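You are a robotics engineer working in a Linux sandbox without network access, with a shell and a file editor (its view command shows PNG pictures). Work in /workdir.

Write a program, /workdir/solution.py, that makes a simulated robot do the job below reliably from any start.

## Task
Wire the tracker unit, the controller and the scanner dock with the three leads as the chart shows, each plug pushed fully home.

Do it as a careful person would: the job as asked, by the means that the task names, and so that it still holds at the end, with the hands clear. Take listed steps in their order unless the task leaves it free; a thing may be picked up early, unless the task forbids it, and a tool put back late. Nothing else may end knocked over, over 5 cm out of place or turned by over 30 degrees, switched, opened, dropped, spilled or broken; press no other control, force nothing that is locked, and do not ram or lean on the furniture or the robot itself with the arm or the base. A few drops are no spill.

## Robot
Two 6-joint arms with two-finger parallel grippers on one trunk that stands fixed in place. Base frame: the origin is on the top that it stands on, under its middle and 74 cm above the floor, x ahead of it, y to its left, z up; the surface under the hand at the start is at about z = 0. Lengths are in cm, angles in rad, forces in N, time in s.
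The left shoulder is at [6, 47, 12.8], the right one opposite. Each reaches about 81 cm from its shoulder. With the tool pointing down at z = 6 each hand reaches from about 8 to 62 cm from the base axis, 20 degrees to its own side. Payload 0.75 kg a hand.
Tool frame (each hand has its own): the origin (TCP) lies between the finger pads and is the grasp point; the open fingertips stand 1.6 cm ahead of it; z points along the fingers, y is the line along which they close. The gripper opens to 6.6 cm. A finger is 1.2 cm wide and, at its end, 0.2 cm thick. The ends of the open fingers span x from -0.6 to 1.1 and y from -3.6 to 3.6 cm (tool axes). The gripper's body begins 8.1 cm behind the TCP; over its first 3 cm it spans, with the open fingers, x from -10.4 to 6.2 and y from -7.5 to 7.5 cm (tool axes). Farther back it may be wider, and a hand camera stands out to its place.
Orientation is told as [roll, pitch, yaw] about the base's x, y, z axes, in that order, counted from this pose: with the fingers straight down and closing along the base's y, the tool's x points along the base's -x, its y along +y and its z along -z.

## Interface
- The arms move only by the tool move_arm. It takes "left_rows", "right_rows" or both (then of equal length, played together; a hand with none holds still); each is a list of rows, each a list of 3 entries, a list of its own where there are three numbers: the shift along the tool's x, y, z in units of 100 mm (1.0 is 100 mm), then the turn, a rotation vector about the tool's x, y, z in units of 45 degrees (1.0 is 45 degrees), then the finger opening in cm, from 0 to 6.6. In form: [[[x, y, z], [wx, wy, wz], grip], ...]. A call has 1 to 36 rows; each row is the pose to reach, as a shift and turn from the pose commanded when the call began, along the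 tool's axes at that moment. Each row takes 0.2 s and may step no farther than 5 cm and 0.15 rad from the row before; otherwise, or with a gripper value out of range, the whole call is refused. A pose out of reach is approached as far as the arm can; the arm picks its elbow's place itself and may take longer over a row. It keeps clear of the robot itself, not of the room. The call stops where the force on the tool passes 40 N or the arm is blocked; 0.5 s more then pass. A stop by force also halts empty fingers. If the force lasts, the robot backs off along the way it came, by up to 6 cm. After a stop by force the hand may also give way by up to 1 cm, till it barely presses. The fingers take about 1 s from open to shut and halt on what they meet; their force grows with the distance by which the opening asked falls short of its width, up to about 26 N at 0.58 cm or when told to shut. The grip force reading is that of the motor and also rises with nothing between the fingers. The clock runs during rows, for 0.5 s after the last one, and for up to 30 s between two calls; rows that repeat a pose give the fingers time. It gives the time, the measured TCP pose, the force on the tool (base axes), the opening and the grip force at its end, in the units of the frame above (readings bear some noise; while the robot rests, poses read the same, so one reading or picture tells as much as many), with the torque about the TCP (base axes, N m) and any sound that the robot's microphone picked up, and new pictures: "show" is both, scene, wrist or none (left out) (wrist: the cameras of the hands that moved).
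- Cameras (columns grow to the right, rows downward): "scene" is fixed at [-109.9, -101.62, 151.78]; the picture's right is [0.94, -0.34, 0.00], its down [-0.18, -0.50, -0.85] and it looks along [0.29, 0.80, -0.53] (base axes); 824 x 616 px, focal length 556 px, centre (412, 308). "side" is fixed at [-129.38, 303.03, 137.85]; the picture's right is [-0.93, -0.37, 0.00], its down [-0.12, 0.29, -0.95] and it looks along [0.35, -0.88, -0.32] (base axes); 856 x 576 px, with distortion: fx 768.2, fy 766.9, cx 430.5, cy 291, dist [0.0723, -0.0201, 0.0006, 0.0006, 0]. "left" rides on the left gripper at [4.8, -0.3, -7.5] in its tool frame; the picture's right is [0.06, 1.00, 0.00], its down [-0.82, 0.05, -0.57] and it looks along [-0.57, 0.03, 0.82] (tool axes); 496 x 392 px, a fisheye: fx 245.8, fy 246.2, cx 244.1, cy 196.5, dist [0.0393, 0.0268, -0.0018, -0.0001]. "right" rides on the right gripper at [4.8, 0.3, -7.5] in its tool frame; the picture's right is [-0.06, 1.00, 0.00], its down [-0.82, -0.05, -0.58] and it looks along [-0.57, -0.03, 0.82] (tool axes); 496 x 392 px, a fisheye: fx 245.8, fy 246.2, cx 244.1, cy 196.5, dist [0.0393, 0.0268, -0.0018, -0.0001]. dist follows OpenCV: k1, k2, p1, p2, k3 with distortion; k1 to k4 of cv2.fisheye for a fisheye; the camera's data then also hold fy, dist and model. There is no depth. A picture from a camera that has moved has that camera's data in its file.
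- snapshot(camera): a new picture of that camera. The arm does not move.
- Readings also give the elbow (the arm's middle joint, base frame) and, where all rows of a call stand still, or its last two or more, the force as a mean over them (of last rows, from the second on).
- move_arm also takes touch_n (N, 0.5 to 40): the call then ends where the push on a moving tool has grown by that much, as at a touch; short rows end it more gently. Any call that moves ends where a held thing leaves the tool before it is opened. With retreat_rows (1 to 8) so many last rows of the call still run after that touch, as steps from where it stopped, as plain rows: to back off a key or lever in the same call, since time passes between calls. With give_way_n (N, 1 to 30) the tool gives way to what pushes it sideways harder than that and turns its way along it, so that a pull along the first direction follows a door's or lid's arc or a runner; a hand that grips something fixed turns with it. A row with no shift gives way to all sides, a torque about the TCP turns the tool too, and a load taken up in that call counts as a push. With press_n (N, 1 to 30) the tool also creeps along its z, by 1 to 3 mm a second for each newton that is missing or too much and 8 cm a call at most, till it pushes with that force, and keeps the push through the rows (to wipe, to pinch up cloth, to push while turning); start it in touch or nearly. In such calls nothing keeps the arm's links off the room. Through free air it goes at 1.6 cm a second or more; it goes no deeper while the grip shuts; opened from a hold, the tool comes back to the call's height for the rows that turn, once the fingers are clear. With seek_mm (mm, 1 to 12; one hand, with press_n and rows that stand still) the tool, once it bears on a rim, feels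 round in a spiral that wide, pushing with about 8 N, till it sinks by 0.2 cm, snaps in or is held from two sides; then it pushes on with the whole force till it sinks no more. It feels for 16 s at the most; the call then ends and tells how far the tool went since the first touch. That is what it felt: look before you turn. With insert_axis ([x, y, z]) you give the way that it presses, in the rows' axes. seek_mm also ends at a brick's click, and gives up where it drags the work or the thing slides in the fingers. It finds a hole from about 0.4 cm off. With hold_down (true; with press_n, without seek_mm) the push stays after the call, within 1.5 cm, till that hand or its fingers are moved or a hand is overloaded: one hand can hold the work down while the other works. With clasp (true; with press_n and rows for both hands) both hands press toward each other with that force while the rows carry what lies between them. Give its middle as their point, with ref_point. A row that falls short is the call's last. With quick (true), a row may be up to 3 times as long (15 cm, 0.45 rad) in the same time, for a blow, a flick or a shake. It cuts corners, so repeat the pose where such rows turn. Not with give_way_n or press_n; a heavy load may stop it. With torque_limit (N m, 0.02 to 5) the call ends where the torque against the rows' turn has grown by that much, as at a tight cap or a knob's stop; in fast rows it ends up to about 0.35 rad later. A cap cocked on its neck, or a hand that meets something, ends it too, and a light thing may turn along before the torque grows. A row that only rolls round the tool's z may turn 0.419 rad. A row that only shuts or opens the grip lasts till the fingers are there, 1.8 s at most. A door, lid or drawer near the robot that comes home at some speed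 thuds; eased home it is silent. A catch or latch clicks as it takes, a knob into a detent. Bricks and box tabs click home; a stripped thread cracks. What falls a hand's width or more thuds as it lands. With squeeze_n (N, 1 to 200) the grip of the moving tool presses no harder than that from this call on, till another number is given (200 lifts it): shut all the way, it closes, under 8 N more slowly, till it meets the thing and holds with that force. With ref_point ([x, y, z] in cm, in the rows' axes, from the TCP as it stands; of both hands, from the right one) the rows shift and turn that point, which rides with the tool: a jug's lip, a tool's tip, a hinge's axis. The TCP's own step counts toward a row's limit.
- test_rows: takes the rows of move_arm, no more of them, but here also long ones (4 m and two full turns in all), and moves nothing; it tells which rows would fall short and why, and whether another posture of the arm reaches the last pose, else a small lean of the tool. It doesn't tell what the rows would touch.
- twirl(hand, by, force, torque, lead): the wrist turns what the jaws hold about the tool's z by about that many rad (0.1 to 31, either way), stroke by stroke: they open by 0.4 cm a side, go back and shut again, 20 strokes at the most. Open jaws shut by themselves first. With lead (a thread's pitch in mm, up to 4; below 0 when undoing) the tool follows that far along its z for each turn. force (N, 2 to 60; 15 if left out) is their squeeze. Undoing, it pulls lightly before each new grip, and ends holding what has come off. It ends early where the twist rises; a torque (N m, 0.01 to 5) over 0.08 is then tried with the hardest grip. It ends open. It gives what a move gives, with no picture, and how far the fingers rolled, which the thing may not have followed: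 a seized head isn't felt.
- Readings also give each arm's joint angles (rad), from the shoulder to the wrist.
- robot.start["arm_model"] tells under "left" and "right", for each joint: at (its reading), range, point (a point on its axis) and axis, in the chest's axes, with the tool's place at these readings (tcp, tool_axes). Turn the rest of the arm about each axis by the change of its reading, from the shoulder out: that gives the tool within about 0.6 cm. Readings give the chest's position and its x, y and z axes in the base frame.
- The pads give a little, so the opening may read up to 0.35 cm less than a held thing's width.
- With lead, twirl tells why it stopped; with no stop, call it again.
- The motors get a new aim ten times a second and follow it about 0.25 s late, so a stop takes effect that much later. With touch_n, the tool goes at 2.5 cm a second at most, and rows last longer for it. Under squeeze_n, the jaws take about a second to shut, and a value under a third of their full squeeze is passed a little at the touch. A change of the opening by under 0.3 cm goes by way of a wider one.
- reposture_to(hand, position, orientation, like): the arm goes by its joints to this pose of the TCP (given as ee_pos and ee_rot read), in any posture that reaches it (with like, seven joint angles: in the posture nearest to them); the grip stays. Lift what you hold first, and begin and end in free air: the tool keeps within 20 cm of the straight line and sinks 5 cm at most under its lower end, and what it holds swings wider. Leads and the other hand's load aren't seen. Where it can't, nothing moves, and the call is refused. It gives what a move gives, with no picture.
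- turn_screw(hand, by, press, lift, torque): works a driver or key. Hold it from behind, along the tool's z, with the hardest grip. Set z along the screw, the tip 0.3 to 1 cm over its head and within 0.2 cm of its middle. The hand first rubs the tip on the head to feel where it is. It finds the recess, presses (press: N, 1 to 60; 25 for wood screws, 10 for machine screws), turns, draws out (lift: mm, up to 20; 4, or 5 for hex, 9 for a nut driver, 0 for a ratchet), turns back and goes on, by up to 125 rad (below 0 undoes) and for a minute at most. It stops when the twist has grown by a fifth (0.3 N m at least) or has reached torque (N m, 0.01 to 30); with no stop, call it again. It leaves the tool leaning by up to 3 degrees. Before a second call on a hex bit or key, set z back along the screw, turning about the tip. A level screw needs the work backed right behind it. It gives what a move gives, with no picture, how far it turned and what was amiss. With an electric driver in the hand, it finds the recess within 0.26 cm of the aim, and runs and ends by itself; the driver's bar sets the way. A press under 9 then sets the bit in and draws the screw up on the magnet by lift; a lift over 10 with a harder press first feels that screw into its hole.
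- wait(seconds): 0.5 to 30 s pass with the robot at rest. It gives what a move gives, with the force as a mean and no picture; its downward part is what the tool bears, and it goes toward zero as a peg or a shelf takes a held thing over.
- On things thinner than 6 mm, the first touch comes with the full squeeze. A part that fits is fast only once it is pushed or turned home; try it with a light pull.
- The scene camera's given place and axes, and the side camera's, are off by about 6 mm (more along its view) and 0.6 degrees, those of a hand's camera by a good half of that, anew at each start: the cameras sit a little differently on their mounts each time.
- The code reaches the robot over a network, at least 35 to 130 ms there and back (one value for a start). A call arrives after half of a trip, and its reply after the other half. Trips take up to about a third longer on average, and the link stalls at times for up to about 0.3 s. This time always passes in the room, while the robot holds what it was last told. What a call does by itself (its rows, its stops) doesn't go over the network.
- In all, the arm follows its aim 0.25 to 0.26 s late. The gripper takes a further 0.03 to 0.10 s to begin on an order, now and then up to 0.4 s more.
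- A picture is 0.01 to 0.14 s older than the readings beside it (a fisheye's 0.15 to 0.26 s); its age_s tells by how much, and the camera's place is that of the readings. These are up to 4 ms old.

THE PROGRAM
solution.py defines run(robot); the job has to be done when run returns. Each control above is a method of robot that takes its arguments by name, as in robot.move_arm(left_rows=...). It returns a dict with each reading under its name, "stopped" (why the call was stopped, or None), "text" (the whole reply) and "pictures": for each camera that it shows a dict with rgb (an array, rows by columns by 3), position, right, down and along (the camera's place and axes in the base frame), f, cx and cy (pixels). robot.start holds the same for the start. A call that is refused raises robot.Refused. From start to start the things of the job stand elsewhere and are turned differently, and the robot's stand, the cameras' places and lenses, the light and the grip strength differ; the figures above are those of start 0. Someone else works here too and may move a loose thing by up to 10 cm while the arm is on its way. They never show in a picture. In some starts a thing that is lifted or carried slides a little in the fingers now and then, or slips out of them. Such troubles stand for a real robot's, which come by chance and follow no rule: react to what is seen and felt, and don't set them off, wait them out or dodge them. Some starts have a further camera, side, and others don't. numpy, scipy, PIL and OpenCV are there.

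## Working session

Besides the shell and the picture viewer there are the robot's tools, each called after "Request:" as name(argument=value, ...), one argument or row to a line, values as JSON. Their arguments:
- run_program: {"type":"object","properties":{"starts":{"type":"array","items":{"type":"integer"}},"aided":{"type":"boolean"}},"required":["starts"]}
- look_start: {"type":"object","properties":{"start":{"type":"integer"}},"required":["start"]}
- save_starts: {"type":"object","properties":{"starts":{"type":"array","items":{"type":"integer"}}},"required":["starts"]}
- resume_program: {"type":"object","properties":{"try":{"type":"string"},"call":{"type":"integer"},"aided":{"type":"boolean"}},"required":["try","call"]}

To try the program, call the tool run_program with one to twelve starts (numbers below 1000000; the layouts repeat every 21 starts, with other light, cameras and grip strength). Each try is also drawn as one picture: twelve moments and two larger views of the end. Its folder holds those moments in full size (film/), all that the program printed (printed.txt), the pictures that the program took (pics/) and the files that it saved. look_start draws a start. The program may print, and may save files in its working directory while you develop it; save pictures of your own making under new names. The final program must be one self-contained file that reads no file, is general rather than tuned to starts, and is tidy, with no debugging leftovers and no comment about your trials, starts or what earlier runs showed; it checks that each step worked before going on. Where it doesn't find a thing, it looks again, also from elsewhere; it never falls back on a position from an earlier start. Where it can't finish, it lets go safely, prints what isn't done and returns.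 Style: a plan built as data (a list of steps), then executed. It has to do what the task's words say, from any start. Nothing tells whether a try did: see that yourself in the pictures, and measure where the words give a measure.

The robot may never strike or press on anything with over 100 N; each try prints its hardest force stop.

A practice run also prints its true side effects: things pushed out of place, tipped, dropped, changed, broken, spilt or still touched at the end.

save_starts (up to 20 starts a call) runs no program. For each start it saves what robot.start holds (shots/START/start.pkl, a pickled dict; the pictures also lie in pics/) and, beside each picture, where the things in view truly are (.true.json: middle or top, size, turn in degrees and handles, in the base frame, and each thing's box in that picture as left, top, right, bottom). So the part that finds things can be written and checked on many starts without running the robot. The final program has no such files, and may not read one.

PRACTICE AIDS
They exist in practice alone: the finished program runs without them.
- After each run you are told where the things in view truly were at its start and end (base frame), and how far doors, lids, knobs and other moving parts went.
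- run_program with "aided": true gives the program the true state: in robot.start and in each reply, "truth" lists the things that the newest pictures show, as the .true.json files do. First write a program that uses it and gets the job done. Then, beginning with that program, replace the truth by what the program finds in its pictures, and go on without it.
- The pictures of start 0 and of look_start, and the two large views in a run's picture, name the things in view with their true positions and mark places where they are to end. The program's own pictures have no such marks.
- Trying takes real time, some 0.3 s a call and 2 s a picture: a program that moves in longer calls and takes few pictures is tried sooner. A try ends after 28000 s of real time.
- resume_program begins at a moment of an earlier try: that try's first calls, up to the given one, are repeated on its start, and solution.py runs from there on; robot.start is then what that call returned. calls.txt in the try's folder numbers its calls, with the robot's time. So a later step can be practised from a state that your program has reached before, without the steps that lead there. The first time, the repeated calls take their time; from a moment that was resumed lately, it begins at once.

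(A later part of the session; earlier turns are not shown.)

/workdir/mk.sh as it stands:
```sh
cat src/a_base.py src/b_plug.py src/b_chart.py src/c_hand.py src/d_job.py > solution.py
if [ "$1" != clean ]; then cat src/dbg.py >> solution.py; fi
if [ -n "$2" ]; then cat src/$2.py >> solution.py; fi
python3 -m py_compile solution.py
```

```bash
cd /workdir && sh mk.sh clean && sed -n 1,530p solution.py
```

```text
"""Wires the tracker unit, the controller and the scanner dock as the chart shows.

The hand cameras find the units, the chart and the plugs. From these the plan is made: a list of
steps that connect each socket, keep the cables off the arms' feet and check each plug again.
"""

from collections import Counter, deque, namedtuple
from contextlib import contextmanager
from functools import lru_cache
from itertools import combinations, islice, product

import cv2
import numpy as np
from scipy.ndimage import map_coordinates
from scipy.optimize import linear_sum_assignment
from scipy.spatial.transform import Rotation

# Lengths are in cm and angles in rad. Poses are 4 x 4 matrices. Units, sockets and plugs have
# their x along the way of insertion and their z up.

UNITS = {  # width, depth, spacing of the sockets, sockets from left to right with their kind
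    "tracker unit": (16.0, 12.0, 7.5, (("SYNC", "jack"), ("DATA", "usb"))),
    "controller": (30.0, 15.0, 7.0, (("NETWORK", "usb"), ("CAMERA", "usb"),
                                     ("LAMP", "barrel"), ("SENSOR", "barrel"))),
    "scanner dock": (16.0, 12.0, 7.5, (("POWER", "barrel"), ("TRIGGER", "jack"))),
}
UNIT_HEIGHT = 10.0
SOCKET_HEIGHT = 5.0
BEZEL = 2.6
HOLES = {"jack": (0.36, 0.36), "barrel": (0.32, 0.32), "usb": (0.665, 0.465)}  # half sizes

# The outline of a shut finger in the tool's axes, as the hand camera sees it.
TIP_REAR, TIP_FRONT = np.array([0.82, 0.04, 1.64]), np.array([-0.145, -0.02, 1.48])
ROOT_FRONT, ROOT_REAR = np.array([-2.86, 0.75, -5.99]), np.array([1.92, 2.58, -3.98])
FINGER_OUTLINE = np.array([
    ROOT_REAR, TIP_REAR, TIP_FRONT, ROOT_FRONT, [-2.4, 0.8, -9.0], [1.95, 2.45, -8.5],
    [1.95, 2.35, -7.15], [1.86, 2.45, -6.0], [2.27, 2.47, -5.75], [2.44, 2.42, -4.55],
    [2.42, 2.0, -4.35]])
READING_ERROR = np.array([0.8, 0.8, 0.8, 0.1, 0.1, 0.1])  # of a tool's pose
READING_DRIFT = np.array([0.3, 0.3, 0.3, 0.015, 0.015, 0.015])  # of that error, from place to place
WIDE_OPEN = 6.6
SAFE_HEIGHT = 14.0
PLAY = np.array([0.0055, 0.009, 0.0075, 0.002, 0.0025, 0.0035])  # dead band of each joint
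STIFFNESS = np.array([68.0, 220.0, 220.0, 65.0, 160.0, 16.0]) * 100  # of each joint, N cm / rad
GREATEST_STRAIN = 0.125  # a joint that lags much more than this counts as blocked
TOUCH = 7.5  # N; an upward force above this is more than the joints' friction
FINGERS_DOWN = np.diag([-1.0, 1.0, -1.0])


class Trouble(Exception):
    """A step has not worked."""


@contextmanager
def reported(what):
    """Prints a trouble and goes on."""
    try:
        yield
    except Trouble as trouble:
        print(f"{what}: {trouble}")


# ---------------------------------------------------------------------------------- geometry

def pose(position=(0, 0, 0), rotation=None):
    T = np.eye(4)
    T[:3, 3] = position
    if rotation is not None:
        T[:3, :3] = rotation
    return T


def euler(roll, pitch, yaw):
    return Rotation.from_euler("xyz", [roll, pitch, yaw]).as_matrix()


def tool_pose(position, roll=0.0, pitch=0.0, yaw=0.0):
    return pose(position, euler(roll, pitch, yaw) @ FINGERS_DOWN)


def flat_pose(x, y, yaw, z=0.0):
    return pose((x, y, z), euler(0, 0, yaw))


def inverse(T):
    return pose(-T[:3, :3].T @ T[:3, 3], T[:3, :3].T)


def place(T, points):
    return np.asarray(points, float) @ T[:3, :3].T + T[:3, 3]


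def nudged(T, twist):
    """T shifted by twist[:3] and turned about its own origin by twist[3:], in the outer axes."""
    twist = np.asarray(twist, float)
    return pose(T[:3, 3] + twist[:3], cv2.Rodrigues(twist[3:])[0] @ T[:3, :3])


def shifted(T, shift):
    return pose(T[:3, 3] + shift, T[:3, :3])


def twist_between(A, B):
    turn = Rotation.from_matrix(B[:3, :3] @ A[:3, :3].T).as_rotvec()
    return np.r_[B[:3, 3] - A[:3, 3], turn]


def apart(A, B):
    """One measure for how far poses differ in place and in turn."""
    return np.sqrt(np.sum(((A - B) * [14, 14, 14, 1]) ** 2, (-2, -1)))


def distance(A, B):
    """How far two poses lie apart over the table."""
    return np.linalg.norm(A[:2, 3] - B[:2, 3])


def toward(A, B):
    """The way over the table from one pose to another."""
    return unit_vectors((B - A)[:3, 3] * (1, 1, 0))


def line(A, B, step, turn=0.1):
    """Evenly spaced poses after A up to B."""
    twist = twist_between(A, B)
    count = int(max(np.linalg.norm(twist[:3]) / step, np.linalg.norm(twist[3:]) / turn)) + 1
    return [nudged(A, twist * k / count) for k in range(1, count + 1)]


def lean_of(T):
    """Roll, pitch and yaw of a tool's pose."""
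    return Rotation.from_matrix(T[:3, :3] @ FINGERS_DOWN).as_euler("xyz")


def heading(T):
    return np.arctan2(T[1, 0], T[0, 0])


def wrapped(angle):
    return (angle + np.pi) % (2 * np.pi) - np.pi


def unit_vectors(v):
    return v / (np.linalg.norm(v, axis=-1, keepdims=True) + 1e-12)


def grid(*axes):
    return np.array(list(product(*axes)), float)


def ranked(entries):
    """The things from (cost, thing) pairs, the cheapest first."""
    return [thing for _, thing in sorted(entries, key=lambda entry: entry[0])]


def robust_fit(residuals, x, prior, scale, rounds=3):
    """Gauss-Newton with a Cauchy loss on residuals(x) and a plain square loss on prior(x)."""
    x = np.array(x, float)

    def stacked(v):
        return np.r_[residuals(v), prior(v)]

    for _ in range(rounds):
        r = stacked(x)
        J = np.stack([(stacked(x + step) - r) / 1e-5 for step in 1e-5 * np.eye(len(x))], 1)
        weight = 1 / np.sqrt(1 + (r / scale) ** 2)
        weight[len(r) - len(prior(x)):] = 1
        x -= np.linalg.lstsq(J * weight[:, None], r * weight, rcond=None)[0]
    return x


# ---------------------------------------------------------------------------------- pictures

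class View:
    """A fisheye picture of a hand camera, with the pose of the tool when it was taken."""

    def __init__(self, picture, read, gap):
        self.rgb = np.ascontiguousarray(picture["rgb"])
        self.smooth = cv2.GaussianBlur(self.rgb.astype(np.float32), (0, 0), 0.5)
        self.focal = np.array([picture["f"], picture["fy"]], float)
        self.centre = np.array([picture["cx"], picture["cy"]], float)
        self.dist = np.array(picture["dist"], float)
        axes = np.array([picture["right"], picture["down"], picture["along"]], float).T
        camera = pose(picture["position"], Rotation.from_matrix(axes).as_matrix())
        self.mount = inverse(read) @ camera
        self.read, self.tool, self.gap = read, read, gap
        self.hidden = None

    @property
    def camera(self):
        return self.tool @ self.mount

    def _stretch(self, angle):
        a, k = np.minimum(angle ** 2, 2.5), self.dist
        return 1 + a * (k[0] + a * (k[1] + a * (k[2] + a * k[3])))

    def project(self, points, camera=None):
        camera = self.camera if camera is None else camera
        q = (np.asarray(points, float) - camera[:3, 3]) @ camera[:3, :3]
        r = np.hypot(q[..., 0], q[..., 1]) + 1e-12
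        angle = np.arctan2(r, q[..., 2])
        return q[..., :2] * (angle * self._stretch(angle) / r)[..., None] * self.focal + self.centre

    def rays(self, pixels):
        m = (np.asarray(pixels, float) - self.centre) / self.focal
        angle = r = np.linalg.norm(m, axis=-1) + 1e-12
        for _ in range(12):
            angle = r / self._stretch(angle)
        local = np.concatenate([m * (np.sin(angle) / r)[..., None], np.cos(angle)[..., None]], -1)
        return local @ self.camera[:3, :3].T

    def at_height(self, pixels, z):
        rays, origin = self.rays(pixels), self.camera[:3, 3]
        return origin + rays * ((z - origin[2]) / np.minimum(rays[..., 2], -0.02))[..., None]

    def mask_fingers(self):
        """Marks the pixels that show the fingers or lie outside the lens' circle."""
        mask = np.zeros(self.rgb.shape[:2], np.uint8)
        steps = np.linspace(0, 1, 8, endpoint=False)[:, None, None]
        outline = FINGER_OUTLINE + steps * (np.roll(FINGER_OUTLINE, -1, 0) - FINGER_OUTLINE)
        outline = outline.transpose(1, 0, 2).reshape(-1, 3) + [0, self.gap / 2, 0]
        for side in (1, -1):
            pixels = self.project(outline * [1, side, 1], self.mount)
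            cv2.fillPoly(mask, [np.round(pixels).astype(np.int32)], 1)
        rows, columns = np.indices(mask.shape)
        mask[np.hypot(columns - self.centre[0], rows - self.centre[1]) > 280] = 1
        self.hidden = cv2.dilate(mask, np.ones((7, 7), np.uint8)) > 0

    def shows(self, pixels, hidden=None):
        hidden = self.hidden if hidden is None else hidden
        limit = np.array(hidden.shape[::-1]) - 1
        spot = np.clip(np.round(pixels), 0, limit).astype(int)
        inside = np.all((pixels > 3) & (pixels < limit - 3), -1)
        return inside & ~hidden[spot[..., 1], spot[..., 0]]


def sample(image, pixels):
    return map_coordinates(image, [pixels[..., 1], pixels[..., 0]], order=1, mode="nearest")


def trace_edges(image, pixels, normals, reach):
    """The places near the pixels where the image falls fastest along the normals, and how fast."""
    offsets = np.arange(-reach - 1, reach + 1.01, 0.5)
    across = pixels[:, None] + normals[:, None] * offsets[:, None]
    sideways = (normals[:, ::-1] * [1, -1])[:, None]
    profile = sum(sample(image, across + k * sideways) for k in (-1, 0, 1)) / 3
    fall, offsets = profile[:, :-2] - profile[:, 2:], offsets[1:-1]
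    best = np.clip(np.argmax(fall * np.exp(-0.5 * (offsets / reach) ** 2), 1), 1, len(offsets) - 2)
    before, peak, after = (fall[np.arange(len(best)), best + k] for k in (-1, 0, 1))
    fine = np.clip(0.5 * (before - after) / np.minimum(before - 2 * peak + after, -1e-6), -1, 1)
    return pixels + normals * (offsets[best] + 0.5 * fine)[:, None], peak


def image_normals(view, points, tangents, outward, camera=None):
    """The pixels of points on edges, and the edges' normals in the picture, turned outward."""
    pixels = view.project(points, camera)
    along = unit_vectors(view.project(points + 0.01 * tangents, camera) - pixels)
    normals = along[:, ::-1] * [1, -1]
    away = view.project(points + 0.01 * outward, camera) - pixels
    return pixels, normals * np.where(np.sum(normals * away, 1) < 0, -1, 1)[:, None]


def calibrate_mount(views):
    """The camera's true pose on its hand, from the outline of the fingers."""
    parts = ((ROOT_REAR, TIP_REAR, np.linspace(0.3, 0.96, 14), (0, 1, 0)),
             (TIP_REAR, TIP_FRONT, (0.25, 0.5, 0.75), (0, -1, 0)),
             (TIP_FRONT, ROOT_FRONT, np.linspace(0.03, 0.75, 14), (0, -1, 0)))
    edge = np.array([(a + (b - a) * t, b - a, out) for a, b, ts, out in parts for t in ts])
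    edge[:, 0, 1] += views[0].gap / 2
    points, tangents, outward = np.r_[edge, edge * [1, -1, 1]].transpose(1, 0, 2)
    view, lights = views[0], np.array([v.smooth.max(2) for v in views])
    _, normals = image_normals(view, points, tangents, outward, view.mount)
    shifts = grid(*(np.arange(-span, span + 0.01, 0.1) for span in (0.8, 0.8, 1.8)))
    shifts = shifts @ view.mount[:3, :3].T
    pixels = view.project(points - shifts[:, None], view.mount)
    levels = [[sample(np.log(light + 10), pixels + k * normals) for light in lights]
              for k in (-2, 2, 12)]
    step, further_step = np.clip(np.diff(levels, axis=0), -0.4, 0.4).mean(1)
    score = step - 0.7 * further_step.clip(0)  # the outline is the outermost step to the light
    x = np.r_[shifts[np.argmax(score.sum(1))], 0, 0, 0]
    darkness = -np.minimum(lights, 130).mean(0)
    for reach in (4, 3, 2, 2):
        pixels, normals = image_normals(view, points, tangents, outward, nudged(view.mount, x))
        found, strength = trace_edges(darkness, pixels, normals, reach)

        def residuals(v):
            off = view.project(points, nudged(view.mount, v)) - found
            return np.sum(off * normals, 1)[strength > 4] / 0.3

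        x = robust_fit(residuals, x, lambda v: v / [0.5, 0.5, 0.8, 0.004, 0.004, 0.004], reach / 2)
    return nudged(view.mount, x)


# ------------------------------------------------------------------------------------- units

def socket_offsets(unit):
    _, _, spacing, sockets = UNITS[unit]
    return spacing * ((len(sockets) - 1) / 2 - np.arange(len(sockets)))


def face_edges(unit):
    """Points on the edges of a unit's face: x, y, z, the way to the darker side, a weight."""
    width, _, _, sockets = UNITS[unit]
    rows = [(0.12, y, 0.19, 0, 1, 0.5) for y in np.linspace(-0.46, 0.46, int(1.5 * width)) * width]

    def rectangle(y, a, b, steps, way):
        for t in steps:
            for s in (1, -1):
                rows.append((0, y + s * a, SOCKET_HEIGHT + t * b, s * way, 0, 1))
                rows.append((0, y + t * a, SOCKET_HEIGHT + s * b, 0, s * way, 1))

    for y, (_, kind) in zip(socket_offsets(unit), sockets):
        rectangle(y, BEZEL / 2, BEZEL / 2, np.linspace(-0.8, 0.8, 7), 1)
        a, b = HOLES[kind]
        if kind == "usb":
            rectangle(y, a, b, (-0.5, 0, 0.5), -1)
        else:
            angles = np.arange(8) * np.pi / 4
            rows += [(0, y + a * cos, SOCKET_HEIGHT + b * sin, -cos, -sin, 1)
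                     for cos, sin in zip(np.cos(angles), np.sin(angles))]
    return np.array(rows, float)


FACE_EDGES = {unit: face_edges(unit) for unit in UNITS}


def find_bezels(view):
    """The light squares with a dark hole: (pixel, whether the hole is round)."""
    gray = view.smooth.min(2)
    groups = []
    for level in range(30, 240, 7):
        contours, tree = cv2.findContours((gray > level).astype(np.uint8), cv2.RETR_CCOMP,
                                          cv2.CHAIN_APPROX_NONE)
        for i, contour in enumerate(contours):
            area = cv2.contourArea(contour)
            if tree[0, i, 3] >= 0 or tree[0, i, 2] < 0 or not 80 < area < 9000:
                continue
            holes = [contours[j] for j in np.flatnonzero(tree[0, :, 3] == i)]
            hole = max(holes, key=cv2.contourArea)
            share = cv2.contourArea(hole) / area
            hull = cv2.convexHull(contour)
            quad = cv2.approxPolyDP(hull, 0.05 * cv2.arcLength(hull, True), True)
            middle = hole[:, 0].mean(0)
            if (0.02 < share < 0.4 and area > 0.92 * cv2.contourArea(hull) and len(quad) == 4
                    and cv2.contourArea(quad) > 0.82 * area
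                    and np.linalg.norm(middle - quad[:, 0].mean(0)) < 0.12 * np.sqrt(area)):
                group = next((g for g in groups if np.linalg.norm(g[0][0] - middle) < 4), None)
                if group is None:
                    groups.append(group := [])
                group.append((middle, share < 0.185))
    return [group[len(group) // 2] for group in groups if len(group) > 1]


def bezels_by_unit(view):
    """The bezels in a picture, sorted by the colour around them: (place, pixel, round hole)."""
    marks = {unit: [] for unit in UNITS}
    for pixel, is_round in find_bezels(view):
        spot = view.at_height(pixel, SOCKET_HEIGHT)
        below = view.project(spot + [[0, y, z] for y in (-1, 0, 1) for z in (-2.2, -2.8)])
        bezel = view.project(spot + [[0, y, z] for y in (-0.95, 0.95) for z in (-0.5, 0, 0.5)])
        red, green = (np.median(sample(view.smooth[..., c], below)) for c in range(2))
        light = np.median(sample(view.smooth[..., 1], bezel))
        if green < 0.75 * light and spot[0] < 45:
            unit = ("tracker unit" if red > 1.8 * green + 10 else
                    "controller" if green > 0.365 * light else "scanner dock")
            marks[unit].append((spot, pixel, is_round))
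    return marks


def match_unit(unit, marks):
    """The unit's pose, as one picture has it, if that shows a bezel for each of its sockets."""
    offsets, kinds = socket_offsets(unit), [kind != "usb" for _, kind in UNITS[unit][3]]
    for row in combinations(sorted(marks, key=lambda mark: -mark[0][1]), len(offsets)):
        spots = np.array([spot[:2] for spot, _, _ in row])
        steps = -np.diff(spots, axis=0) / UNITS[unit][2]
        across = steps.mean(0)
        if (np.abs(steps - across).max() < 0.2 and 0.72 < across[1] < 1.3 and abs(across[0]) < 0.6
                and sum(mark[2] != kind for mark, kind in zip(row, kinds)) < len(kinds) / 2):
            pairs = [((0, y, SOCKET_HEIGHT), mark[1]) for y, mark in zip(offsets, row)]
            return (*spots.mean(0), np.arctan2(-across[0], across[1])), pairs
    return None


class Bench:
    """Where the three units stand, and where a hand truly is among them."""

    def __init__(self):
        self.units = {}
        self.plugged = {}  # socket: colour of the plug in it

    def socket(self, name):
        for unit, (_, _, _, sockets) in UNITS.items():
            for y, (label, _) in zip(socket_offsets(unit), sockets):
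                if label == name:
                    return self.units[unit] @ pose((0, y, SOCKET_HEIGHT))

    def clearance(self, poses, points):
        """The least distance from the units and their plugs to points that ride on these poses;
        below zero inside them."""
        world = np.concatenate([place(T, points) for T in poses])
        boxes = [(self.socket(name), (-2.7, 0, 0), (2.7, 0.9, 0.9)) for name in self.plugged]
        for unit, (width, depth, _, _) in UNITS.items():
            boxes.append((self.units[unit], (depth / 2, 0, 0), (depth / 2, width / 2, UNIT_HEIGHT)))
        out = np.array([np.abs(place(inverse(T), world) - middle) - half
                        for T, middle, half in boxes])
        return np.min(np.linalg.norm(np.maximum(out, 0), axis=2) + np.minimum(out.max(2), 0))

    def survey(self, views_by_hand):
        """Finds the units, and the true tool pose of each view, from all the views together."""
        views = [view for group in views_by_hand for view in group]
        for view in views:
            view.tool = view.read
        marks = [bezels_by_unit(view) for view in views]
        guesses, pairs = [], []
        for unit in UNITS:
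            matches = [(view, match_unit(unit, own[unit])) for view, own in zip(views, marks)]
            matches = [(view, *match) for view, match in matches if match]
            if not matches:
                raise Trouble(f"the {unit} is not found")
            guesses.append(np.median([guess for _, guess, _ in matches], 0))
            pairs += [(unit, point, view, pixel)
                      for view, _, row in matches for point, pixel in row]

        def unpack(x):
            self.units = {unit: flat_pose(*x[3 * k:3 * k + 3]) for k, unit in enumerate(UNITS)}
            for view, error in zip(views, x[9:].reshape(-1, 6)):
                view.tool = nudged(view.read, error)

        def prior(x):
            rows, ends = [], np.cumsum([len(group) for group in views_by_hand])[:-1]
            for own in np.split(x[9:].reshape(-1, 6), ends):
                rows += [own / READING_ERROR, np.diff(own, axis=0) / READING_DRIFT]
            return np.concatenate(rows).ravel()

        def misses(v):
            unpack(v)
            return np.ravel([view.project(place(self.units[unit], point)) - pixel
                             for unit, point, view, pixel in pairs])

        def misfits(v):
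            unpack(v)
            return np.concatenate([self._misfit(view, own) for view, own in zip(views, edges)])

        x = np.r_[np.ravel(guesses), np.zeros(6 * len(views))]
        x = robust_fit(misses, x, prior, 10, rounds=5)
        for scale in (3, 1):
            unpack(x)
            pairs = [(unit, (0, y, SOCKET_HEIGHT), view, pixel)
                     for view, own in zip(views, marks) for unit in UNITS
                     for _, pixel, _ in own[unit] for y in socket_offsets(unit)
                     if np.linalg.norm(view.at_height(pixel, SOCKET_HEIGHT)
                                       - place(self.units[unit], (0, y, SOCKET_HEIGHT))) < 2.5]
            x = robust_fit(misses, x, prior, scale)
        for reach in (4, 3, 2):
            unpack(x)
            edges = [self._match_edges(view, reach) for view in views]
            x = robust_fit(misfits, x, prior, reach / 2)
        agreeing = np.concatenate([own[0] for own in edges])[np.abs(misfits(x)) < 2]
        for k, unit in enumerate(UNITS):
            if np.sum(agreeing == k) < 0.9 * len(FACE_EDGES[unit]) or np.abs(prior(x)).max() > 4:
                raise Trouble(f"the {unit} is not seen clearly")

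    def _face_points(self):
        return np.concatenate([place(self.units[unit], FACE_EDGES[unit][:, :3]) for unit in UNITS])

    def _visible_edges(self, view, hidden=None):
        table = np.concatenate(list(FACE_EDGES.values()))
        owner = np.concatenate([[k] * len(FACE_EDGES[unit]) for k, unit in enumerate(UNITS)])
        turn = np.array([self.units[unit][:3, :3] for unit in UNITS])[owner]
        darker = np.einsum("nij,nj->ni", turn[:, :, 1:], table[:, 3:5])
        points = self._face_points()
        pixels, normals = image_normals(view, points, np.cross(darker, turn[:, :, 0]), darker)
        sight = points - view.camera[:3, 3]
        far = np.linalg.norm(sight, axis=1)
        facing = np.sum(sight * turn[:, :, 0], 1) / far
        keep = np.flatnonzero(view.shows(pixels, hidden) & (facing > 0.3) & (far < 90 * facing))
        return owner[keep], keep, pixels[keep], normals[keep], table[keep, 5]

    def _match_edges(self, view, reach, hidden=None):
        owner, index, pixels, normals, weight = self._visible_edges(view, hidden)
        found, strength = trace_edges(view.smooth.min(2), pixels, normals, reach)
        return [column[strength > 5] for column in (owner, index, found, normals, weight)]

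    def _misfit(self, view, edges):
        _, index, found, normals, weight = edges
        off = view.project(self._face_points()[index]) - found
        return np.sum(off * normals, 1) * weight / 0.25

    def _register(self, view, guess, x, hidden):
        """Fits the correction of a guessed tool pose, beginning at x. Returns how many edge points
        agree, how many are in sight, and the correction."""
        view.tool = nudged(guess, x)
        _, index, pixels, normals, weight = self._visible_edges(view, hidden)
        if len(pixels) < 15:
            return 0, 0, x
        gray = view.smooth.min(2)
        shifts = np.stack(np.meshgrid(*[np.arange(-14, 15.0)] * 2), -1).reshape(-1, 1, 2)
        light, dark = (sample(gray, pixels + shifts + k * normals) for k in (-1.5, 1.5))
        score = np.clip(light - dark, -25, 25) @ weight
        score *= np.exp(-np.sum(shifts[:, 0] ** 2, 1) / 1500)
        goal, points = pixels + shifts[np.argmax(score)], self._face_points()[index]

        def misses(v):
            view.tool = nudged(guess, v)
            return np.ravel(view.project(points) - goal) / 5

        def misfits(v):
            view.tool = nudged(guess, v)
            return self._misfit(view, edges)

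        x = robust_fit(misses, x, lambda v: v / READING_DRIFT, 10)
        for reach in (5, 3, 2, 2):
            view.tool = nudged(guess, x)
            edges = self._match_edges(view, reach, hidden)
            x = robust_fit(misfits, x, lambda v: v / READING_DRIFT, reach / 2)
        return np.sum(np.abs(misfits(x)) < 2.5), len(self._visible_edges(view, hidden)[0]), x

    def locate(self, view, hidden):
        """Corrects view.tool by the units in the picture; returns how many edge points agree."""
        guess = view.tool
        fits = [self._register(view, guess, np.zeros(6), hidden)]
        if fits[0][0] < 0.93 * fits[0][1]:  # it may have caught on the wrong edges
            fits += [self._register(view, guess, step * way, hidden)
                     for step in (0.6, -0.6) for way in np.eye(6)[:3]]
        good, in_sight, x = max(fits, key=lambda f: f[0] - np.sum((f[2] / READING_DRIFT) ** 2) / 2)
        found = good >= max(15, 0.4 * in_sight) and np.abs(x / READING_DRIFT).max() < 5
        view.tool = nudged(guess, x) if found else guess
        return good * found
```

```bash
cd /workdir && cat src/b_plug.py src/b_chart.py src/c_hand.py
```

```text
# ------------------------------------------------------------------------------------- plugs

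FULL_CIRCLE = np.arange(32) * np.pi / 16


def rings(*profile):
    """Points on a body of revolution about x, from (x, radius) pairs."""
    return np.array([(x, r * np.cos(a), r * np.sin(a)) for x, r in profile for a in FULL_CIRCLE])


def chamfered(*profile):
    """Corners of a bar along x, from (x, half width, half height, chamfer) sections."""
    return np.array([(x, sy * (w - c * k), sz * (h - c * (1 - k))) for x, w, h, c in profile
                     for sy in (1, -1) for sz in (1, -1) for k in (0, 1)])


# A plug's origin is the middle of the front of its body, which lies on the socket when home.
ROUND_BODY = rings((0, 0.756), (-0.6, 0.803), (-2.24, 0.81), (-2.8, 0.76), (-3.095, 0.57))
SQUARE_BODY = chamfered((0, 0.87, 0.785, 0.23), (-0.025, 0.895, 0.81, 0.23),
                        (-2.8, 0.895, 0.81, 0.23), (-3.005, 0.685, 0.6, 0.23))
ROUND_BOOT = rings((-3.095, 0.417), (-4.17, 0.29))
SQUARE_BOOT = rings((-3.005, 0.432), (-4.2, 0.292))
CABLE_END = rings((-4.25, 0.3), (-5.5, 0.3))
Lead = namedtuple("Lead", "kind tints body boot pin length rise")
LEADS = {  # tints: the mixes of red, green and blue in which the lead stands out
    "blue": Lead("usb", np.float32([(-0.7, -0.3, 1)]), SQUARE_BODY, SQUARE_BOOT,
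                 chamfered((0, 0.6, 0.39, 0), (1.2, 0.6, 0.39, 0)), 1.2, 0.0),
    "green": Lead("barrel", np.float32([(-0.7, 1, -0.3)]), ROUND_BODY, ROUND_BOOT,
                  rings((0, 0.28), (0.95, 0.28)), 0.95, 0.08),
    "yellow": Lead("jack", np.float32([(0, 1, -1), (1, 0, -1)]), ROUND_BODY, ROUND_BOOT,
                   rings((0, 0.32), (3.0, 0.32)), 3.0, 0.08),
}
COLOUR_FOR = {name: colour for *_, sockets in UNITS.values() for name, kind in sockets
              for colour, lead in LEADS.items() if lead.kind == kind}
MIDDLE = pose((-1.5, 0, 0))
PLUG_RADIUS = 0.8
LIT, SHADED = 40, 16  # the least amount of its tint that a plug shows in the light and in shade


def covered(view, T, *parts, margin=2):
    """The pixels that these convex parts of a plug cover."""
    mask = np.zeros(view.hidden.shape, np.uint8)
    for part in parts:
        hull = cv2.convexHull(np.round(view.project(place(T, part))).astype(np.int32))
        cv2.fillConvexPoly(mask, hull, 1)
    return cv2.dilate(mask, np.ones((2 * margin + 1,) * 2, np.uint8)) > 0


def silhouette(view, T, body, count=80):
    """Points along the outline of a convex part, with their pixels and outward normals."""
    pixels = view.project(place(T, body))
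    corners = cv2.convexHull(pixels.astype(np.float32), returnPoints=False)[:, 0]
    following = np.roll(corners, -1)
    sides = pixels[following] - pixels[corners]
    run = np.r_[0, np.cumsum(np.linalg.norm(sides, axis=1))]
    where = np.interp(np.linspace(0, run[-1], count, endpoint=False), run, np.arange(len(run)))
    k, share = where.astype(int), (where % 1)[:, None]
    points = body[corners[k]] * (1 - share) + body[following[k]] * share
    spots = pixels[corners[k]] + sides[k] * share
    normals = unit_vectors(sides[k, ::-1] * [1, -1])
    normals *= np.sign(np.sum(normals * (spots - pixels.mean(0)), 1))[:, None]
    return points, spots, normals


def likeness(rgb, colour, level=LIT):
    """From 0 to 1, how much each pixel has the lead's colour, in any light down to this level."""
    amount = np.min(rgb @ LEADS[colour].tints.T, -1)
    return np.clip(np.minimum(amount / (rgb.max(-1) + 8) / 0.45, amount / level) * 2 - 1, 0, 1)


@lru_cache(4)
def other_leads(view, colour):
    """The pixels on and beside leads of other colours, which may lie across a plug."""
    amount = np.max([likeness(view.smooth, other) for other in LEADS if other != colour], 0)
    return cv2.dilate(np.uint8(amount > 0.8), np.ones((7, 7), np.uint8)) > 0


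def fit_plug(view, colour, guess, spread, pinched=False, level=LIT):
    """Fits a plug to its outline. spread tells how sure the guess is, along and about the plug's
    own axes. Returns the pose and the share of the outline that agrees with it."""
    lead = LEADS[colour]
    hidden = other_leads(view, colour) | (False if pinched else view.hidden)
    coarse, fine = 100 * likeness(view.smooth, colour, level), view.smooth @ lead.tints[0]
    darkness, x = -view.smooth.max(2), np.zeros(6)

    def moved(v):
        return guess @ MIDDLE @ nudged(np.eye(4), v) @ inverse(MIDDLE)

    def edges(part, count, image, behind, reach):
        points, pixels, normals = silhouette(view, moved(x), part, count)
        seen = view.shows(pixels, hidden | behind)
        found, strength = trace_edges(image, pixels, normals, reach)
        weight = np.clip(strength / (np.percentile(strength, 70) + 1), 0, 1) * (strength > 3)
        if pinched and reach < 3:  # the fingers shade the middle of the body
            weight *= np.where(np.abs(points[:, 0] + 1.4) < 0.9, 0.25, 1)
        return [column[seen] for column in (points, found, normals, weight)]

    def offsets(v):
        return np.sum((view.project(place(moved(v), points)) - found) * normals, 1)

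    for reach in (16, 12, 8, 5, 3, 2, 1.5, 1.5):
        behind = covered(view, moved(x), lead.boot)
        parts = [edges(lead.body, 80, coarse if reach > 2 else fine, behind, reach)]
        if reach < 4:
            from_behind = place(inverse(moved(x)), view.camera[:3, 3])[0] < -3.3
            in_the_way = [CABLE_END] if from_behind else [CABLE_END, lead.body]
            behind = covered(view, moved(x), *in_the_way, margin=0)
            parts.append(edges(lead.boot, 36, darkness, behind, reach))
        points, found, normals, weight = (np.concatenate(column) for column in zip(*parts))
        if np.count_nonzero(weight) < 20:
            return guess, 0.0
        x = robust_fit(lambda v: offsets(v) * weight / 0.4, x,
                       lambda v: v / spread * max(1, reach / 2), reach)
    return moved(x), np.sum((np.abs(offsets(x)) < 1.0) & (weight > 0.05)) / max(len(points), 70)


def follow_plug(view, colour, guess, spread, pinched=False):
    """As fit_plug, for a plug close to the hand, where part of it may lie in deep shade."""
    fits = [fit_plug(view, colour, guess, spread, pinched)]
    if fits[0][1] < 0.85:
        fits.append(fit_plug(view, colour, guess, spread, pinched, SHADED))
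    return max(fits, key=lambda fit: fit[1])


CELL = 0.25
TABLE = np.stack(np.meshgrid(np.arange(-10, 42, CELL), np.arange(-62, 62, CELL), [PLUG_RADIUS],
                             indexing="ij"), -1)[:, :, 0]
ON_TABLE = np.array([0.5, 0.5, 0.15, 0.02, 0.05, 0.1])


def from_above(view, hidden):
    """The pixel of each cell of the table, and whether the picture shows it steeply enough."""
    pixels = view.project(TABLE)
    steep = np.linalg.norm(TABLE - view.camera[:3, 3], axis=-1) < 2.1 * view.camera[2, 3]
    return pixels, view.shows(pixels, hidden) & steep


def on_table(image, points):
    """The values of a map of the table at these places."""
    return sample(image, (points[..., 1::-1] - TABLE[0, 0, 1::-1]) / CELL)


def cable_pieces(image):
    """Poses, about a centimetre apart, along the thin lines in a map of the table."""
    cells, pieces = TABLE[image > 0.5][:, :2], []
    for cell in cells:
        near = cells[np.linalg.norm(cells - cell, axis=1) < 1.6]
        middle = near.mean(0)
        if len(near) > 12 and all(np.linalg.norm(middle - T[:2, 3]) > 1 for T in pieces):
            _, (length, width), (way, _) = np.linalg.svd(near - middle, full_matrices=False)
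            if width < 0.33 * length:
                pieces.append(flat_pose(*middle, np.arctan2(way[1], way[0]), PLUG_RADIUS))
    return pieces


def find_plugs(view, colour, hidden):
    """The plugs of a colour that lie on the table, as (pose, agreeing share of the outline)."""
    amount, light = likeness(view.smooth, colour) * ~hidden, view.smooth.max(2)
    uncrossed = light * ~other_leads(view, colour)  # the black boot may lie under another lead
    pixels, shown = from_above(view, hidden)
    blobs = cv2.GaussianBlur(sample(amount, pixels) * shown, (0, 0), 0.7 / CELL)
    peaks = (blobs > 0.42) & (blobs == cv2.dilate(blobs, np.ones((19, 19), np.uint8)))
    body = grid(np.linspace(-2.7, -0.3, 5), (-0.45, 0, 0.45), [0])
    around = np.r_[grid((-2.7, -1.5, -0.3), (-1.4, 1.4), [0]), grid((0.6, 1.2), [0], [0])]
    boot, cable = [(-3.55, 0, 0), (-3.9, 0, 0)], [(-4.7, 0, 0), (-5.1, 0, -0.1)]
    plugs = []
    for spot in TABLE[peaks]:
        guesses = [flat_pose(spot[0] + dx, spot[1] + dy, yaw, PLUG_RADIUS) @ inverse(MIDDLE)
                   for dx, dy, yaw in grid((-0.5, 0, 0.5), (-0.5, 0, 0.5), FULL_CIRCLE)]

        def seen(image, points, poses):
            return sample(image, view.project([place(T, points) for T in poses])).mean(1)

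        def score(poses):
            dark = 1 - seen(uncrossed, boot, poses) / (seen(light, around, poses) + 1)
            return (2 * seen(amount, body, poses) - seen(amount, around, poses)
                    + 0.7 * dark + 0.8 * seen(amount, cable, poses))

        first = guesses[np.argmax(score(guesses))]
        turned = first @ MIDDLE @ flat_pose(0, 0, np.pi) @ inverse(MIDDLE)
        fits = [fit_plug(view, colour, guess, ON_TABLE) for guess in (first, turned)]
        best = max(fits, key=lambda fit: fit[1] + score([fit[0]])[0])
        if best[1] > 0.5 and score([best[0]])[0] > 1.2:
            plugs.append(best)
    return plugs


# ------------------------------------------------------------------------------------- chart

CHART_CELL = 0.1


def chart_picture(view, controller):
    """The picture redrawn upright and without distortion, on a wall behind the controller."""
    y, z = np.meshgrid(np.arange(38, -38, -CHART_CELL), np.arange(38, 4, -CHART_CELL))
    pixels = view.project(place(controller, np.stack([np.full_like(y, 34), y, z], -1)))
    image = cv2.remap(view.smooth, *pixels.astype(np.float32).transpose(2, 0, 1), cv2.INTER_LINEAR)
    return image * view.shows(pixels)[..., None]


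def on_panel(image, corners, across, up):
    """The colours on a grid of places, given as shares of a panel's width and height."""
    across, up = (share[..., None] for share in np.meshgrid(across, up))
    lower, upper = (corners[a] * (1 - across) + corners[b] * across for a, b in ((0, 1), (3, 2)))
    return np.stack([sample(image[..., c], lower * (1 - up) + upper * up) for c in range(3)], -1)


def find_panels(image):
    """The dark boxes on white paper that stand for units: {unit: corners, from the lower left}."""
    paper, panels = np.percentile(image.min(2), 94), {}
    dark = (image.min(2) < 0.62 * paper).astype(np.uint8)
    for operation, size in ((cv2.MORPH_OPEN, 3), (cv2.MORPH_CLOSE, 5)):
        dark = cv2.morphologyEx(dark, operation, np.ones((size, size)))
    for outline in cv2.findContours(dark, cv2.RETR_LIST, cv2.CHAIN_APPROX_SIMPLE)[0]:
        if 0 < cv2.contourArea(outline, True) < 12 / CHART_CELL ** 2:  # lettering and sockets
            cv2.fillPoly(dark, [outline], 1)
    dark = cv2.morphologyEx(dark, cv2.MORPH_OPEN, np.ones((25, 25)))
    for outline in cv2.findContours(dark, cv2.RETR_LIST, cv2.CHAIN_APPROX_NONE)[0]:
        points = np.float32(outline[:, 0])
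        corners = points[np.argmax(points @ [[-1, 1, 1, -1], [1, 1, -1, -1]], 0)]
        width, height = np.linalg.norm(corners[[1, 3]] - corners[0], axis=1) * CHART_CELL
        if not (4 < height < 11 and 0.8 * height < width < 4 * height
                and abs(cv2.contourArea(outline) / cv2.contourArea(corners) - 1) < 0.15):
            continue
        steps = np.linspace(0.15, 0.85, 8)
        beside = on_panel(image, corners, [-0.8 / width, 1 + 0.8 / width], steps)
        red, green, _ = np.median(on_panel(image, corners, steps, steps), (0, 1))
        if np.median(beside, 0).min() > 0.7 * paper:
            panels["tracker unit" if red > 1.8 * green else
                   "controller" if width > 1.7 * height else "scanner dock"] = corners
    return panels


def lines_on_chart(view, controller):
    """For each socket on the panels in view, whether a line in its lead's colour leaves it."""
    image, lines = chart_picture(view, controller), {}
    for unit, corners in find_panels(image).items():
        sockets = UNITS[unit][3]
        for k, (name, _) in enumerate(sockets):
            across = (k + np.linspace(0.1, 0.9, 30)) / len(sockets)
            strip = on_panel(image, corners, across, np.linspace(-0.16, -0.04, 6)).mean(0)
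            tints = LEADS[COLOUR_FOR[name]].tints
            lines[name] = np.min(strip / np.median(strip, 0) @ tints.T, 1).max() > 0.08
    return lines


# ------------------------------------------------------------------------------------- hands

def box_points(*spans):
    return grid(*(np.linspace(a, b, int((b - a) / 1.5) + 2) for a, b in spans))


GRIPPER_BODY = np.r_[box_points((-2.7, 2.9), (-7.5, 7.5), (-9, -7.9)),  # the rail
                     box_points((-10.4, -2.7), (-2.6, 2.6), (-11.5, -10.4)),  # the box at the front
                     box_points((-11.9, -11), (-2.6, 2.6), (-16, -12.5)),  # its upper end
                     box_points((3, 6.4), (-1.4, 1.4), (-8, -6.8))]  # the camera
ROUND_ABOUT = np.r_[np.eye(6)[:2], -np.eye(6)[:3], [(0, 0, 0, 0, 0, 0.2), (0, 0, 0, 0, 0, -0.2)]]
SHAKE = (1.5, -1.3, 1.1, -0.9, 0.7, 0)  # in dead bands
FOOT_RADIUS, FOOT_HEIGHT = 11.04, 0.8  # of the corners of the plate that an arm stands on
HAND_LENGTH, ARM_LENGTH = 20.0, 58.5  # from the TCP to the wrist, and from there to the shoulder


@lru_cache(32)
def hand_points(gap):
    """Points on the fingers and on the lower side of the gripper's body, in the tool's axes."""
    tips, roots = (np.array([(x, y, z) for x, z in np.linspace(rear, front, 3) for y in ys])
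                   for rear, front, ys in ((TIP_REAR[::2], TIP_FRONT[::2], (0, 0.25)),
                                           ((2.8, -8.1), (-3.6, -8.1), (0.5, 3.4))))
    finger = np.linspace(tips, roots, 16).reshape(-1, 3) + [0, gap / 2, 0]
    return np.r_[finger, finger * [1, -1, 1], GRIPPER_BODY]


class Hand:
    """One arm. Poses given to it are true poses: it allows for the error of its readings and
    for the dead band of its joints."""

    def __init__(self, robot, name):
        self.robot, self.name = robot, name
        self.side = 1 if name == "left" else -1
        self.model = robot.start["arm_model"][name]
        self.chest = np.array(robot.start["chest position"], float)
        self.shoulder = np.array(self.model["point"][0][:2]) + self.chest[:2]
        self.rest = tool_pose((24, 38 * self.side, 25))
        self.mount = None
        self.errors = []  # (pose as read, twist from there to the true pose)
        self._take(robot.start)
        self.commanded, self.grip = self.read, WIDE_OPEN
        self.sag = np.zeros(6)  # the middle of each joint's dead band
        self.heard = ""

    def _take(self, reply):
        self.read = tool_pose(reply[self.name + "_ee_pos"], *reply[self.name + "_ee_rot"])
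        self.joints = np.delete(reply[self.name + "_joint angles"], 2)
        self.gap = reply[self.name + "_finger_gap"]
        self.force = np.array(reply[self.name + "_ft_force"], float)
        self.rests_on_something = self.force[2] > TOUCH

    def kinematics(self, joints):
        """The tool's pose and the Jacobian at these joint angles."""
        model, T, axes, points = self.model, pose(self.chest), [], []
        for j, angle in zip((0, 1, 3, 4, 5, 6), joints):
            axis, point = unit_vectors(np.array(model["axis"][j])), np.array(model["point"][j])
            axes.append(T[:3, :3] @ axis)
            points.append(place(T, point))
            turn = cv2.Rodrigues(axis * (angle - model["at"][j]))[0]
            T = T @ pose(point - turn @ point, turn)
        tool_axes = Rotation.from_matrix(np.transpose(model["tool_axes"])).as_matrix()
        T = T @ pose(model["tcp"], tool_axes)
        return T, np.r_[np.cross(axes, T[:3, 3] - np.array(points)).T, np.transpose(axes)]

    def joints_for(self, T, joints):
        for _ in range(4):
            now, J = self.kinematics(joints)
            step = np.linalg.lstsq(J, twist_between(now, T), rcond=1e-4)[0]
            joints = joints + np.clip(step, -0.3, 0.3)
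        return joints

    def error_at(self, T):
        if not self.errors:
            return np.zeros(6)
        reads, errors = (np.array(column) for column in zip(*self.errors))
        weight = 0.7 ** np.arange(len(reads))[::-1].clip(0, 6) / (apart(reads, T) + 1.5) ** 4
        return np.average(errors, 0, weight)

    @property
    def tool(self):
        return nudged(self.read, self.error_at(self.read))

    @property
    def at_ease(self):
        """The command under which the arm stays where it is, without strain."""
        return nudged(self.read, self.kinematics(self.joints)[1] @ self.sag)

    def _rows(self, poses):
        rows, last = [], np.zeros(3)
        for T in poses:
            shift, turn = twist_between(self.commanded, T).reshape(2, 3) @ self.commanded[:3, :3]
            if np.linalg.norm(turn - last) > np.pi:  # past half a turn, keep the same way round
                turn -= 2 * np.pi * unit_vectors(turn)
            rows.append([(shift / 10).tolist(), (turn / (np.pi / 4)).tolist(), float(self.grip)])
            last = turn
        return {self.name + "_rows": rows}

    def play(self, poses):
        """Runs commanded poses, one to a row. Tells whether all of them were within reach."""
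        rows = [T for a, b in zip([self.commanded] + poses, poses) for T in line(a, b, 4.0, 0.13)]
        self.heard = ""
        while rows:
            part, rows = rows[:36], rows[36:]
            try:
                reply = self.robot.move_arm(**self._rows(part))
            except self.robot.Refused as refusal:
                raise Trouble(str(refusal)) from refusal
            self._take(reply)
            self.commanded = part[-1]
            self.heard += str(reply.get("heard", ""))
            fell_short = "out of reach" in reply["text"]
            if "the commanded pose is now the measured one" in reply["text"]:
                self.commanded, self.sag = self.read, np.zeros(6)
            elif fell_short or reply["stopped"]:
                self.commanded = self.at_ease
            if reply["stopped"]:
                raise Trouble(reply["stopped"])
            if fell_short:
                return False
        return True

    def as_read(self, T):
        return nudged(T, -self.error_at(T))

    def reaches(self, poses, margin=0.0):
        """Whether the arm could go through these true poses, and by a margin round the last."""
        keep = np.unique(np.linspace(0, len(poses) - 1, 36 - len(ROUND_ABOUT)).round().astype(int))
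        poses = [poses[k] for k in keep] + [nudged(poses[-1], margin * way) for way in ROUND_ABOUT]
        try:
            reply = self.robot.test_rows(**self._rows([self.as_read(T) for T in poses]))
        except self.robot.Refused:
            return False
        return "fall short" not in reply["text"]

    def lead(self):
        """How far each joint's command lies ahead of the joint."""
        J = self.kinematics(self.joints)[1]
        return np.linalg.lstsq(J, twist_between(self.read, self.commanded), rcond=1e-4)[0]

    def move(self, *goals, grip=None, speed=3.0):
        """Goes along straight lines through the goals, speed cm to a row."""
        self.grip = self.grip if grip is None else grip
        goals = [self.read] + [self.as_read(goal) for goal in goals]
        start, joints, commands = self.joints, self.joints, []
        lean = np.clip((self.lead() - self.sag) / PLAY, -1, 1)
        for T in (T for a, b in zip(goals, goals[1:]) for T in line(a, b, speed, 0.11)):
            before, joints = joints, self.joints_for(T, joints)
            step = joints - before
            lean = np.where(np.abs(step) > 0.0008, np.sign(step), lean)
            commands.append(nudged(T, self.kinematics(joints)[1] @ (self.sag + lean * PLAY)))
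        if not self.play(commands + commands[-1:] * 2):
            if apart(self.read, goals[-1]) > 1.5:
                raise Trouble(f"the {self.name} hand does not reach that far")
        elif not self.rests_on_something:
            lead = self.lead()
            moved = (np.abs(self.joints - start) > 0.003) & (np.abs(step) > 0.0008)
            sag = np.where(moved, lead - lean * PLAY, np.clip(self.sag, lead - PLAY, lead + PLAY))
            self.sag = np.clip(sag, -0.04, 0.04)

    def settle(self, goal, speed):
        """Moves to the goal and corrects until the readings agree with it."""
        for _ in range(3):
            self.move(goal, speed=speed)
            if self.rests_on_something or np.linalg.norm(self.tool[:3, 3] - goal[:3, 3]) < 0.1:
                break

    def lower(self, goal, step):
        """Sinks toward the goal in small steps, and rests where it meets something."""
        for T in line(self.tool, goal, step):
            self.move(T)
            if self.rests_on_something:
                self.play([self.at_ease] * 2)
                break

    def radius(self, T):
        return np.linalg.norm(T[:2, 3] - self.shoulder)

    def bearing(self, point):
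        return np.arctan2(*(point[:2] - self.shoulder)[::-1])

    def from_foot(self, view, points):
        """How far places lie outside the circle round the arm's eight-sided foot in a picture."""
        middles = grid(*(at + np.arange(-2.5, 2.51, 0.1) for at in self.shoulder), [FOOT_HEIGHT])
        side = grid([FOOT_RADIUS * np.cos(np.pi / 8)], np.linspace(-3.5, 3.5, 8), [0])
        outline = np.concatenate([side @ euler(0, 0, turn) for turn in FULL_CIRCLE[::4]])
        inner, outer = (view.project(middles[:, None] + k * outline) for k in (0.975, 1.025))
        light = np.log(view.smooth.max(2) + 10)
        step = np.clip(sample(light, outer) - sample(light, inner), -0.8, 0.8)
        middle = middles[np.argmax(np.sum(step * view.shows(inner) * view.shows(outer), 1))]
        return np.linalg.norm((points - middle)[:, :2], axis=1) - FOOT_RADIUS

    def room(self, T, gap):
        """Roughly how far the hand at this pose stays from the arm's own base and the trunk."""
        x, y, z = place(T, hand_points(gap)).T
        columns = ((*self.shoulder, FOOT_RADIUS, 8.7), (0, 0, 6, 4), (0, 0, 2.5, np.inf))
        return min(np.maximum(np.hypot(x - x0, y - y0) - radius, z - top).min()
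                   for x0, y0, radius, top in columns)

    def swing(self, start, goal):
        """Poses from start to goal that keep away from the arm's base and unwind the wrist."""
        places = np.array([start[:3, 3], goal[:3, 3]])
        angles = np.array([lean_of(start), lean_of(goal)])
        radii = np.minimum([self.radius(start), self.radius(goal)], 30)
        length, turn = np.linalg.norm(places[1] - places[0]), np.ptp(angles, axis=0).max()
        count = int(max(length / 2.5, turn / 0.1)) + 1
        poses = []
        for share in np.arange(1, count + 1) / count:
            position, least, lean = ((1 - share) * ends[0] + share * ends[1]
                                     for ends in (places, radii, angles))
            out = position[:2] - self.shoulder
            position[:2] = self.shoulder + out * max(1, min(least, 22) / np.linalg.norm(out))
            poses.append(tool_pose(position, *lean))
        return poses

    def raised(self, T, height):
        """A pose lifted to a height, and drawn in if the arm is too short for it there."""
        T = shifted(T, (0, 0, max(0, height - T[2, 3])))
        wrist = place(T, (0, 0, -HAND_LENGTH)) - (*self.shoulder, self.chest[2])
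        share = np.sqrt(ARM_LENGTH ** 2 - wrist[2] ** 2) / np.hypot(*wrist[:2])
        return shifted(T, wrist * (1, 1, 0) * min(0, share - 1))

    def way_over(self, start, goal, height=SAFE_HEIGHT):
        """Poses up from start, across at a height and down to the goal."""
        a, b = self.raised(start, height), self.raised(goal, height)
        return line(start, a, 2.5) + self.swing(a, b) + line(b, goal, 2.5)

    def travel(self, goal, grip=WIDE_OPEN):
        self.move(*self.way_over(self.tool, goal), grip=grip)

    def bear(self, goal, force, point):
        """Commands what it takes to push with this force at this point while standing at the goal.
        A fading shake of the joints takes their friction out."""
        T = nudged(goal, -self.error_at(self.read))
        J = self.kinematics(self.joints)[1]
        strain = J.T @ np.r_[force, np.cross(point - goal[:3, 3], force)] / STIFFNESS
        lead = self.sag + strain / max(1, np.abs(strain).max() / GREATEST_STRAIN)
        shake = [nudged(T, J @ (lead + k * PLAY)) for k in np.repeat(SHAKE, 2)]
        self.play(line(self.commanded, shake[-1], 0.7) + shake + shake[-1:])

    def poise(self, goal):
        """Comes to rest at a goal in free air, and notes the joints' sag there."""
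        self.bear(goal, np.zeros(3), goal[:3, 3])
        self.sag = np.clip(0.4 * self.sag + 0.6 * self.lead(), -0.04, 0.04)

    def set_grip(self, grip):
        self.grip = grip
        self.play([self.commanded] * 3)

    def snap(self):
        reply = self.robot.snapshot(camera=self.name)
        view = View(reply["pictures"][self.name], self.read, self.gap)
        if self.mount is not None:
            view.mount, view.tool = self.mount, self.tool
            view.mask_fingers()
        return view

    def learn(self, view):
        self.errors.append((view.read, twist_between(view.read, view.tool)))
```

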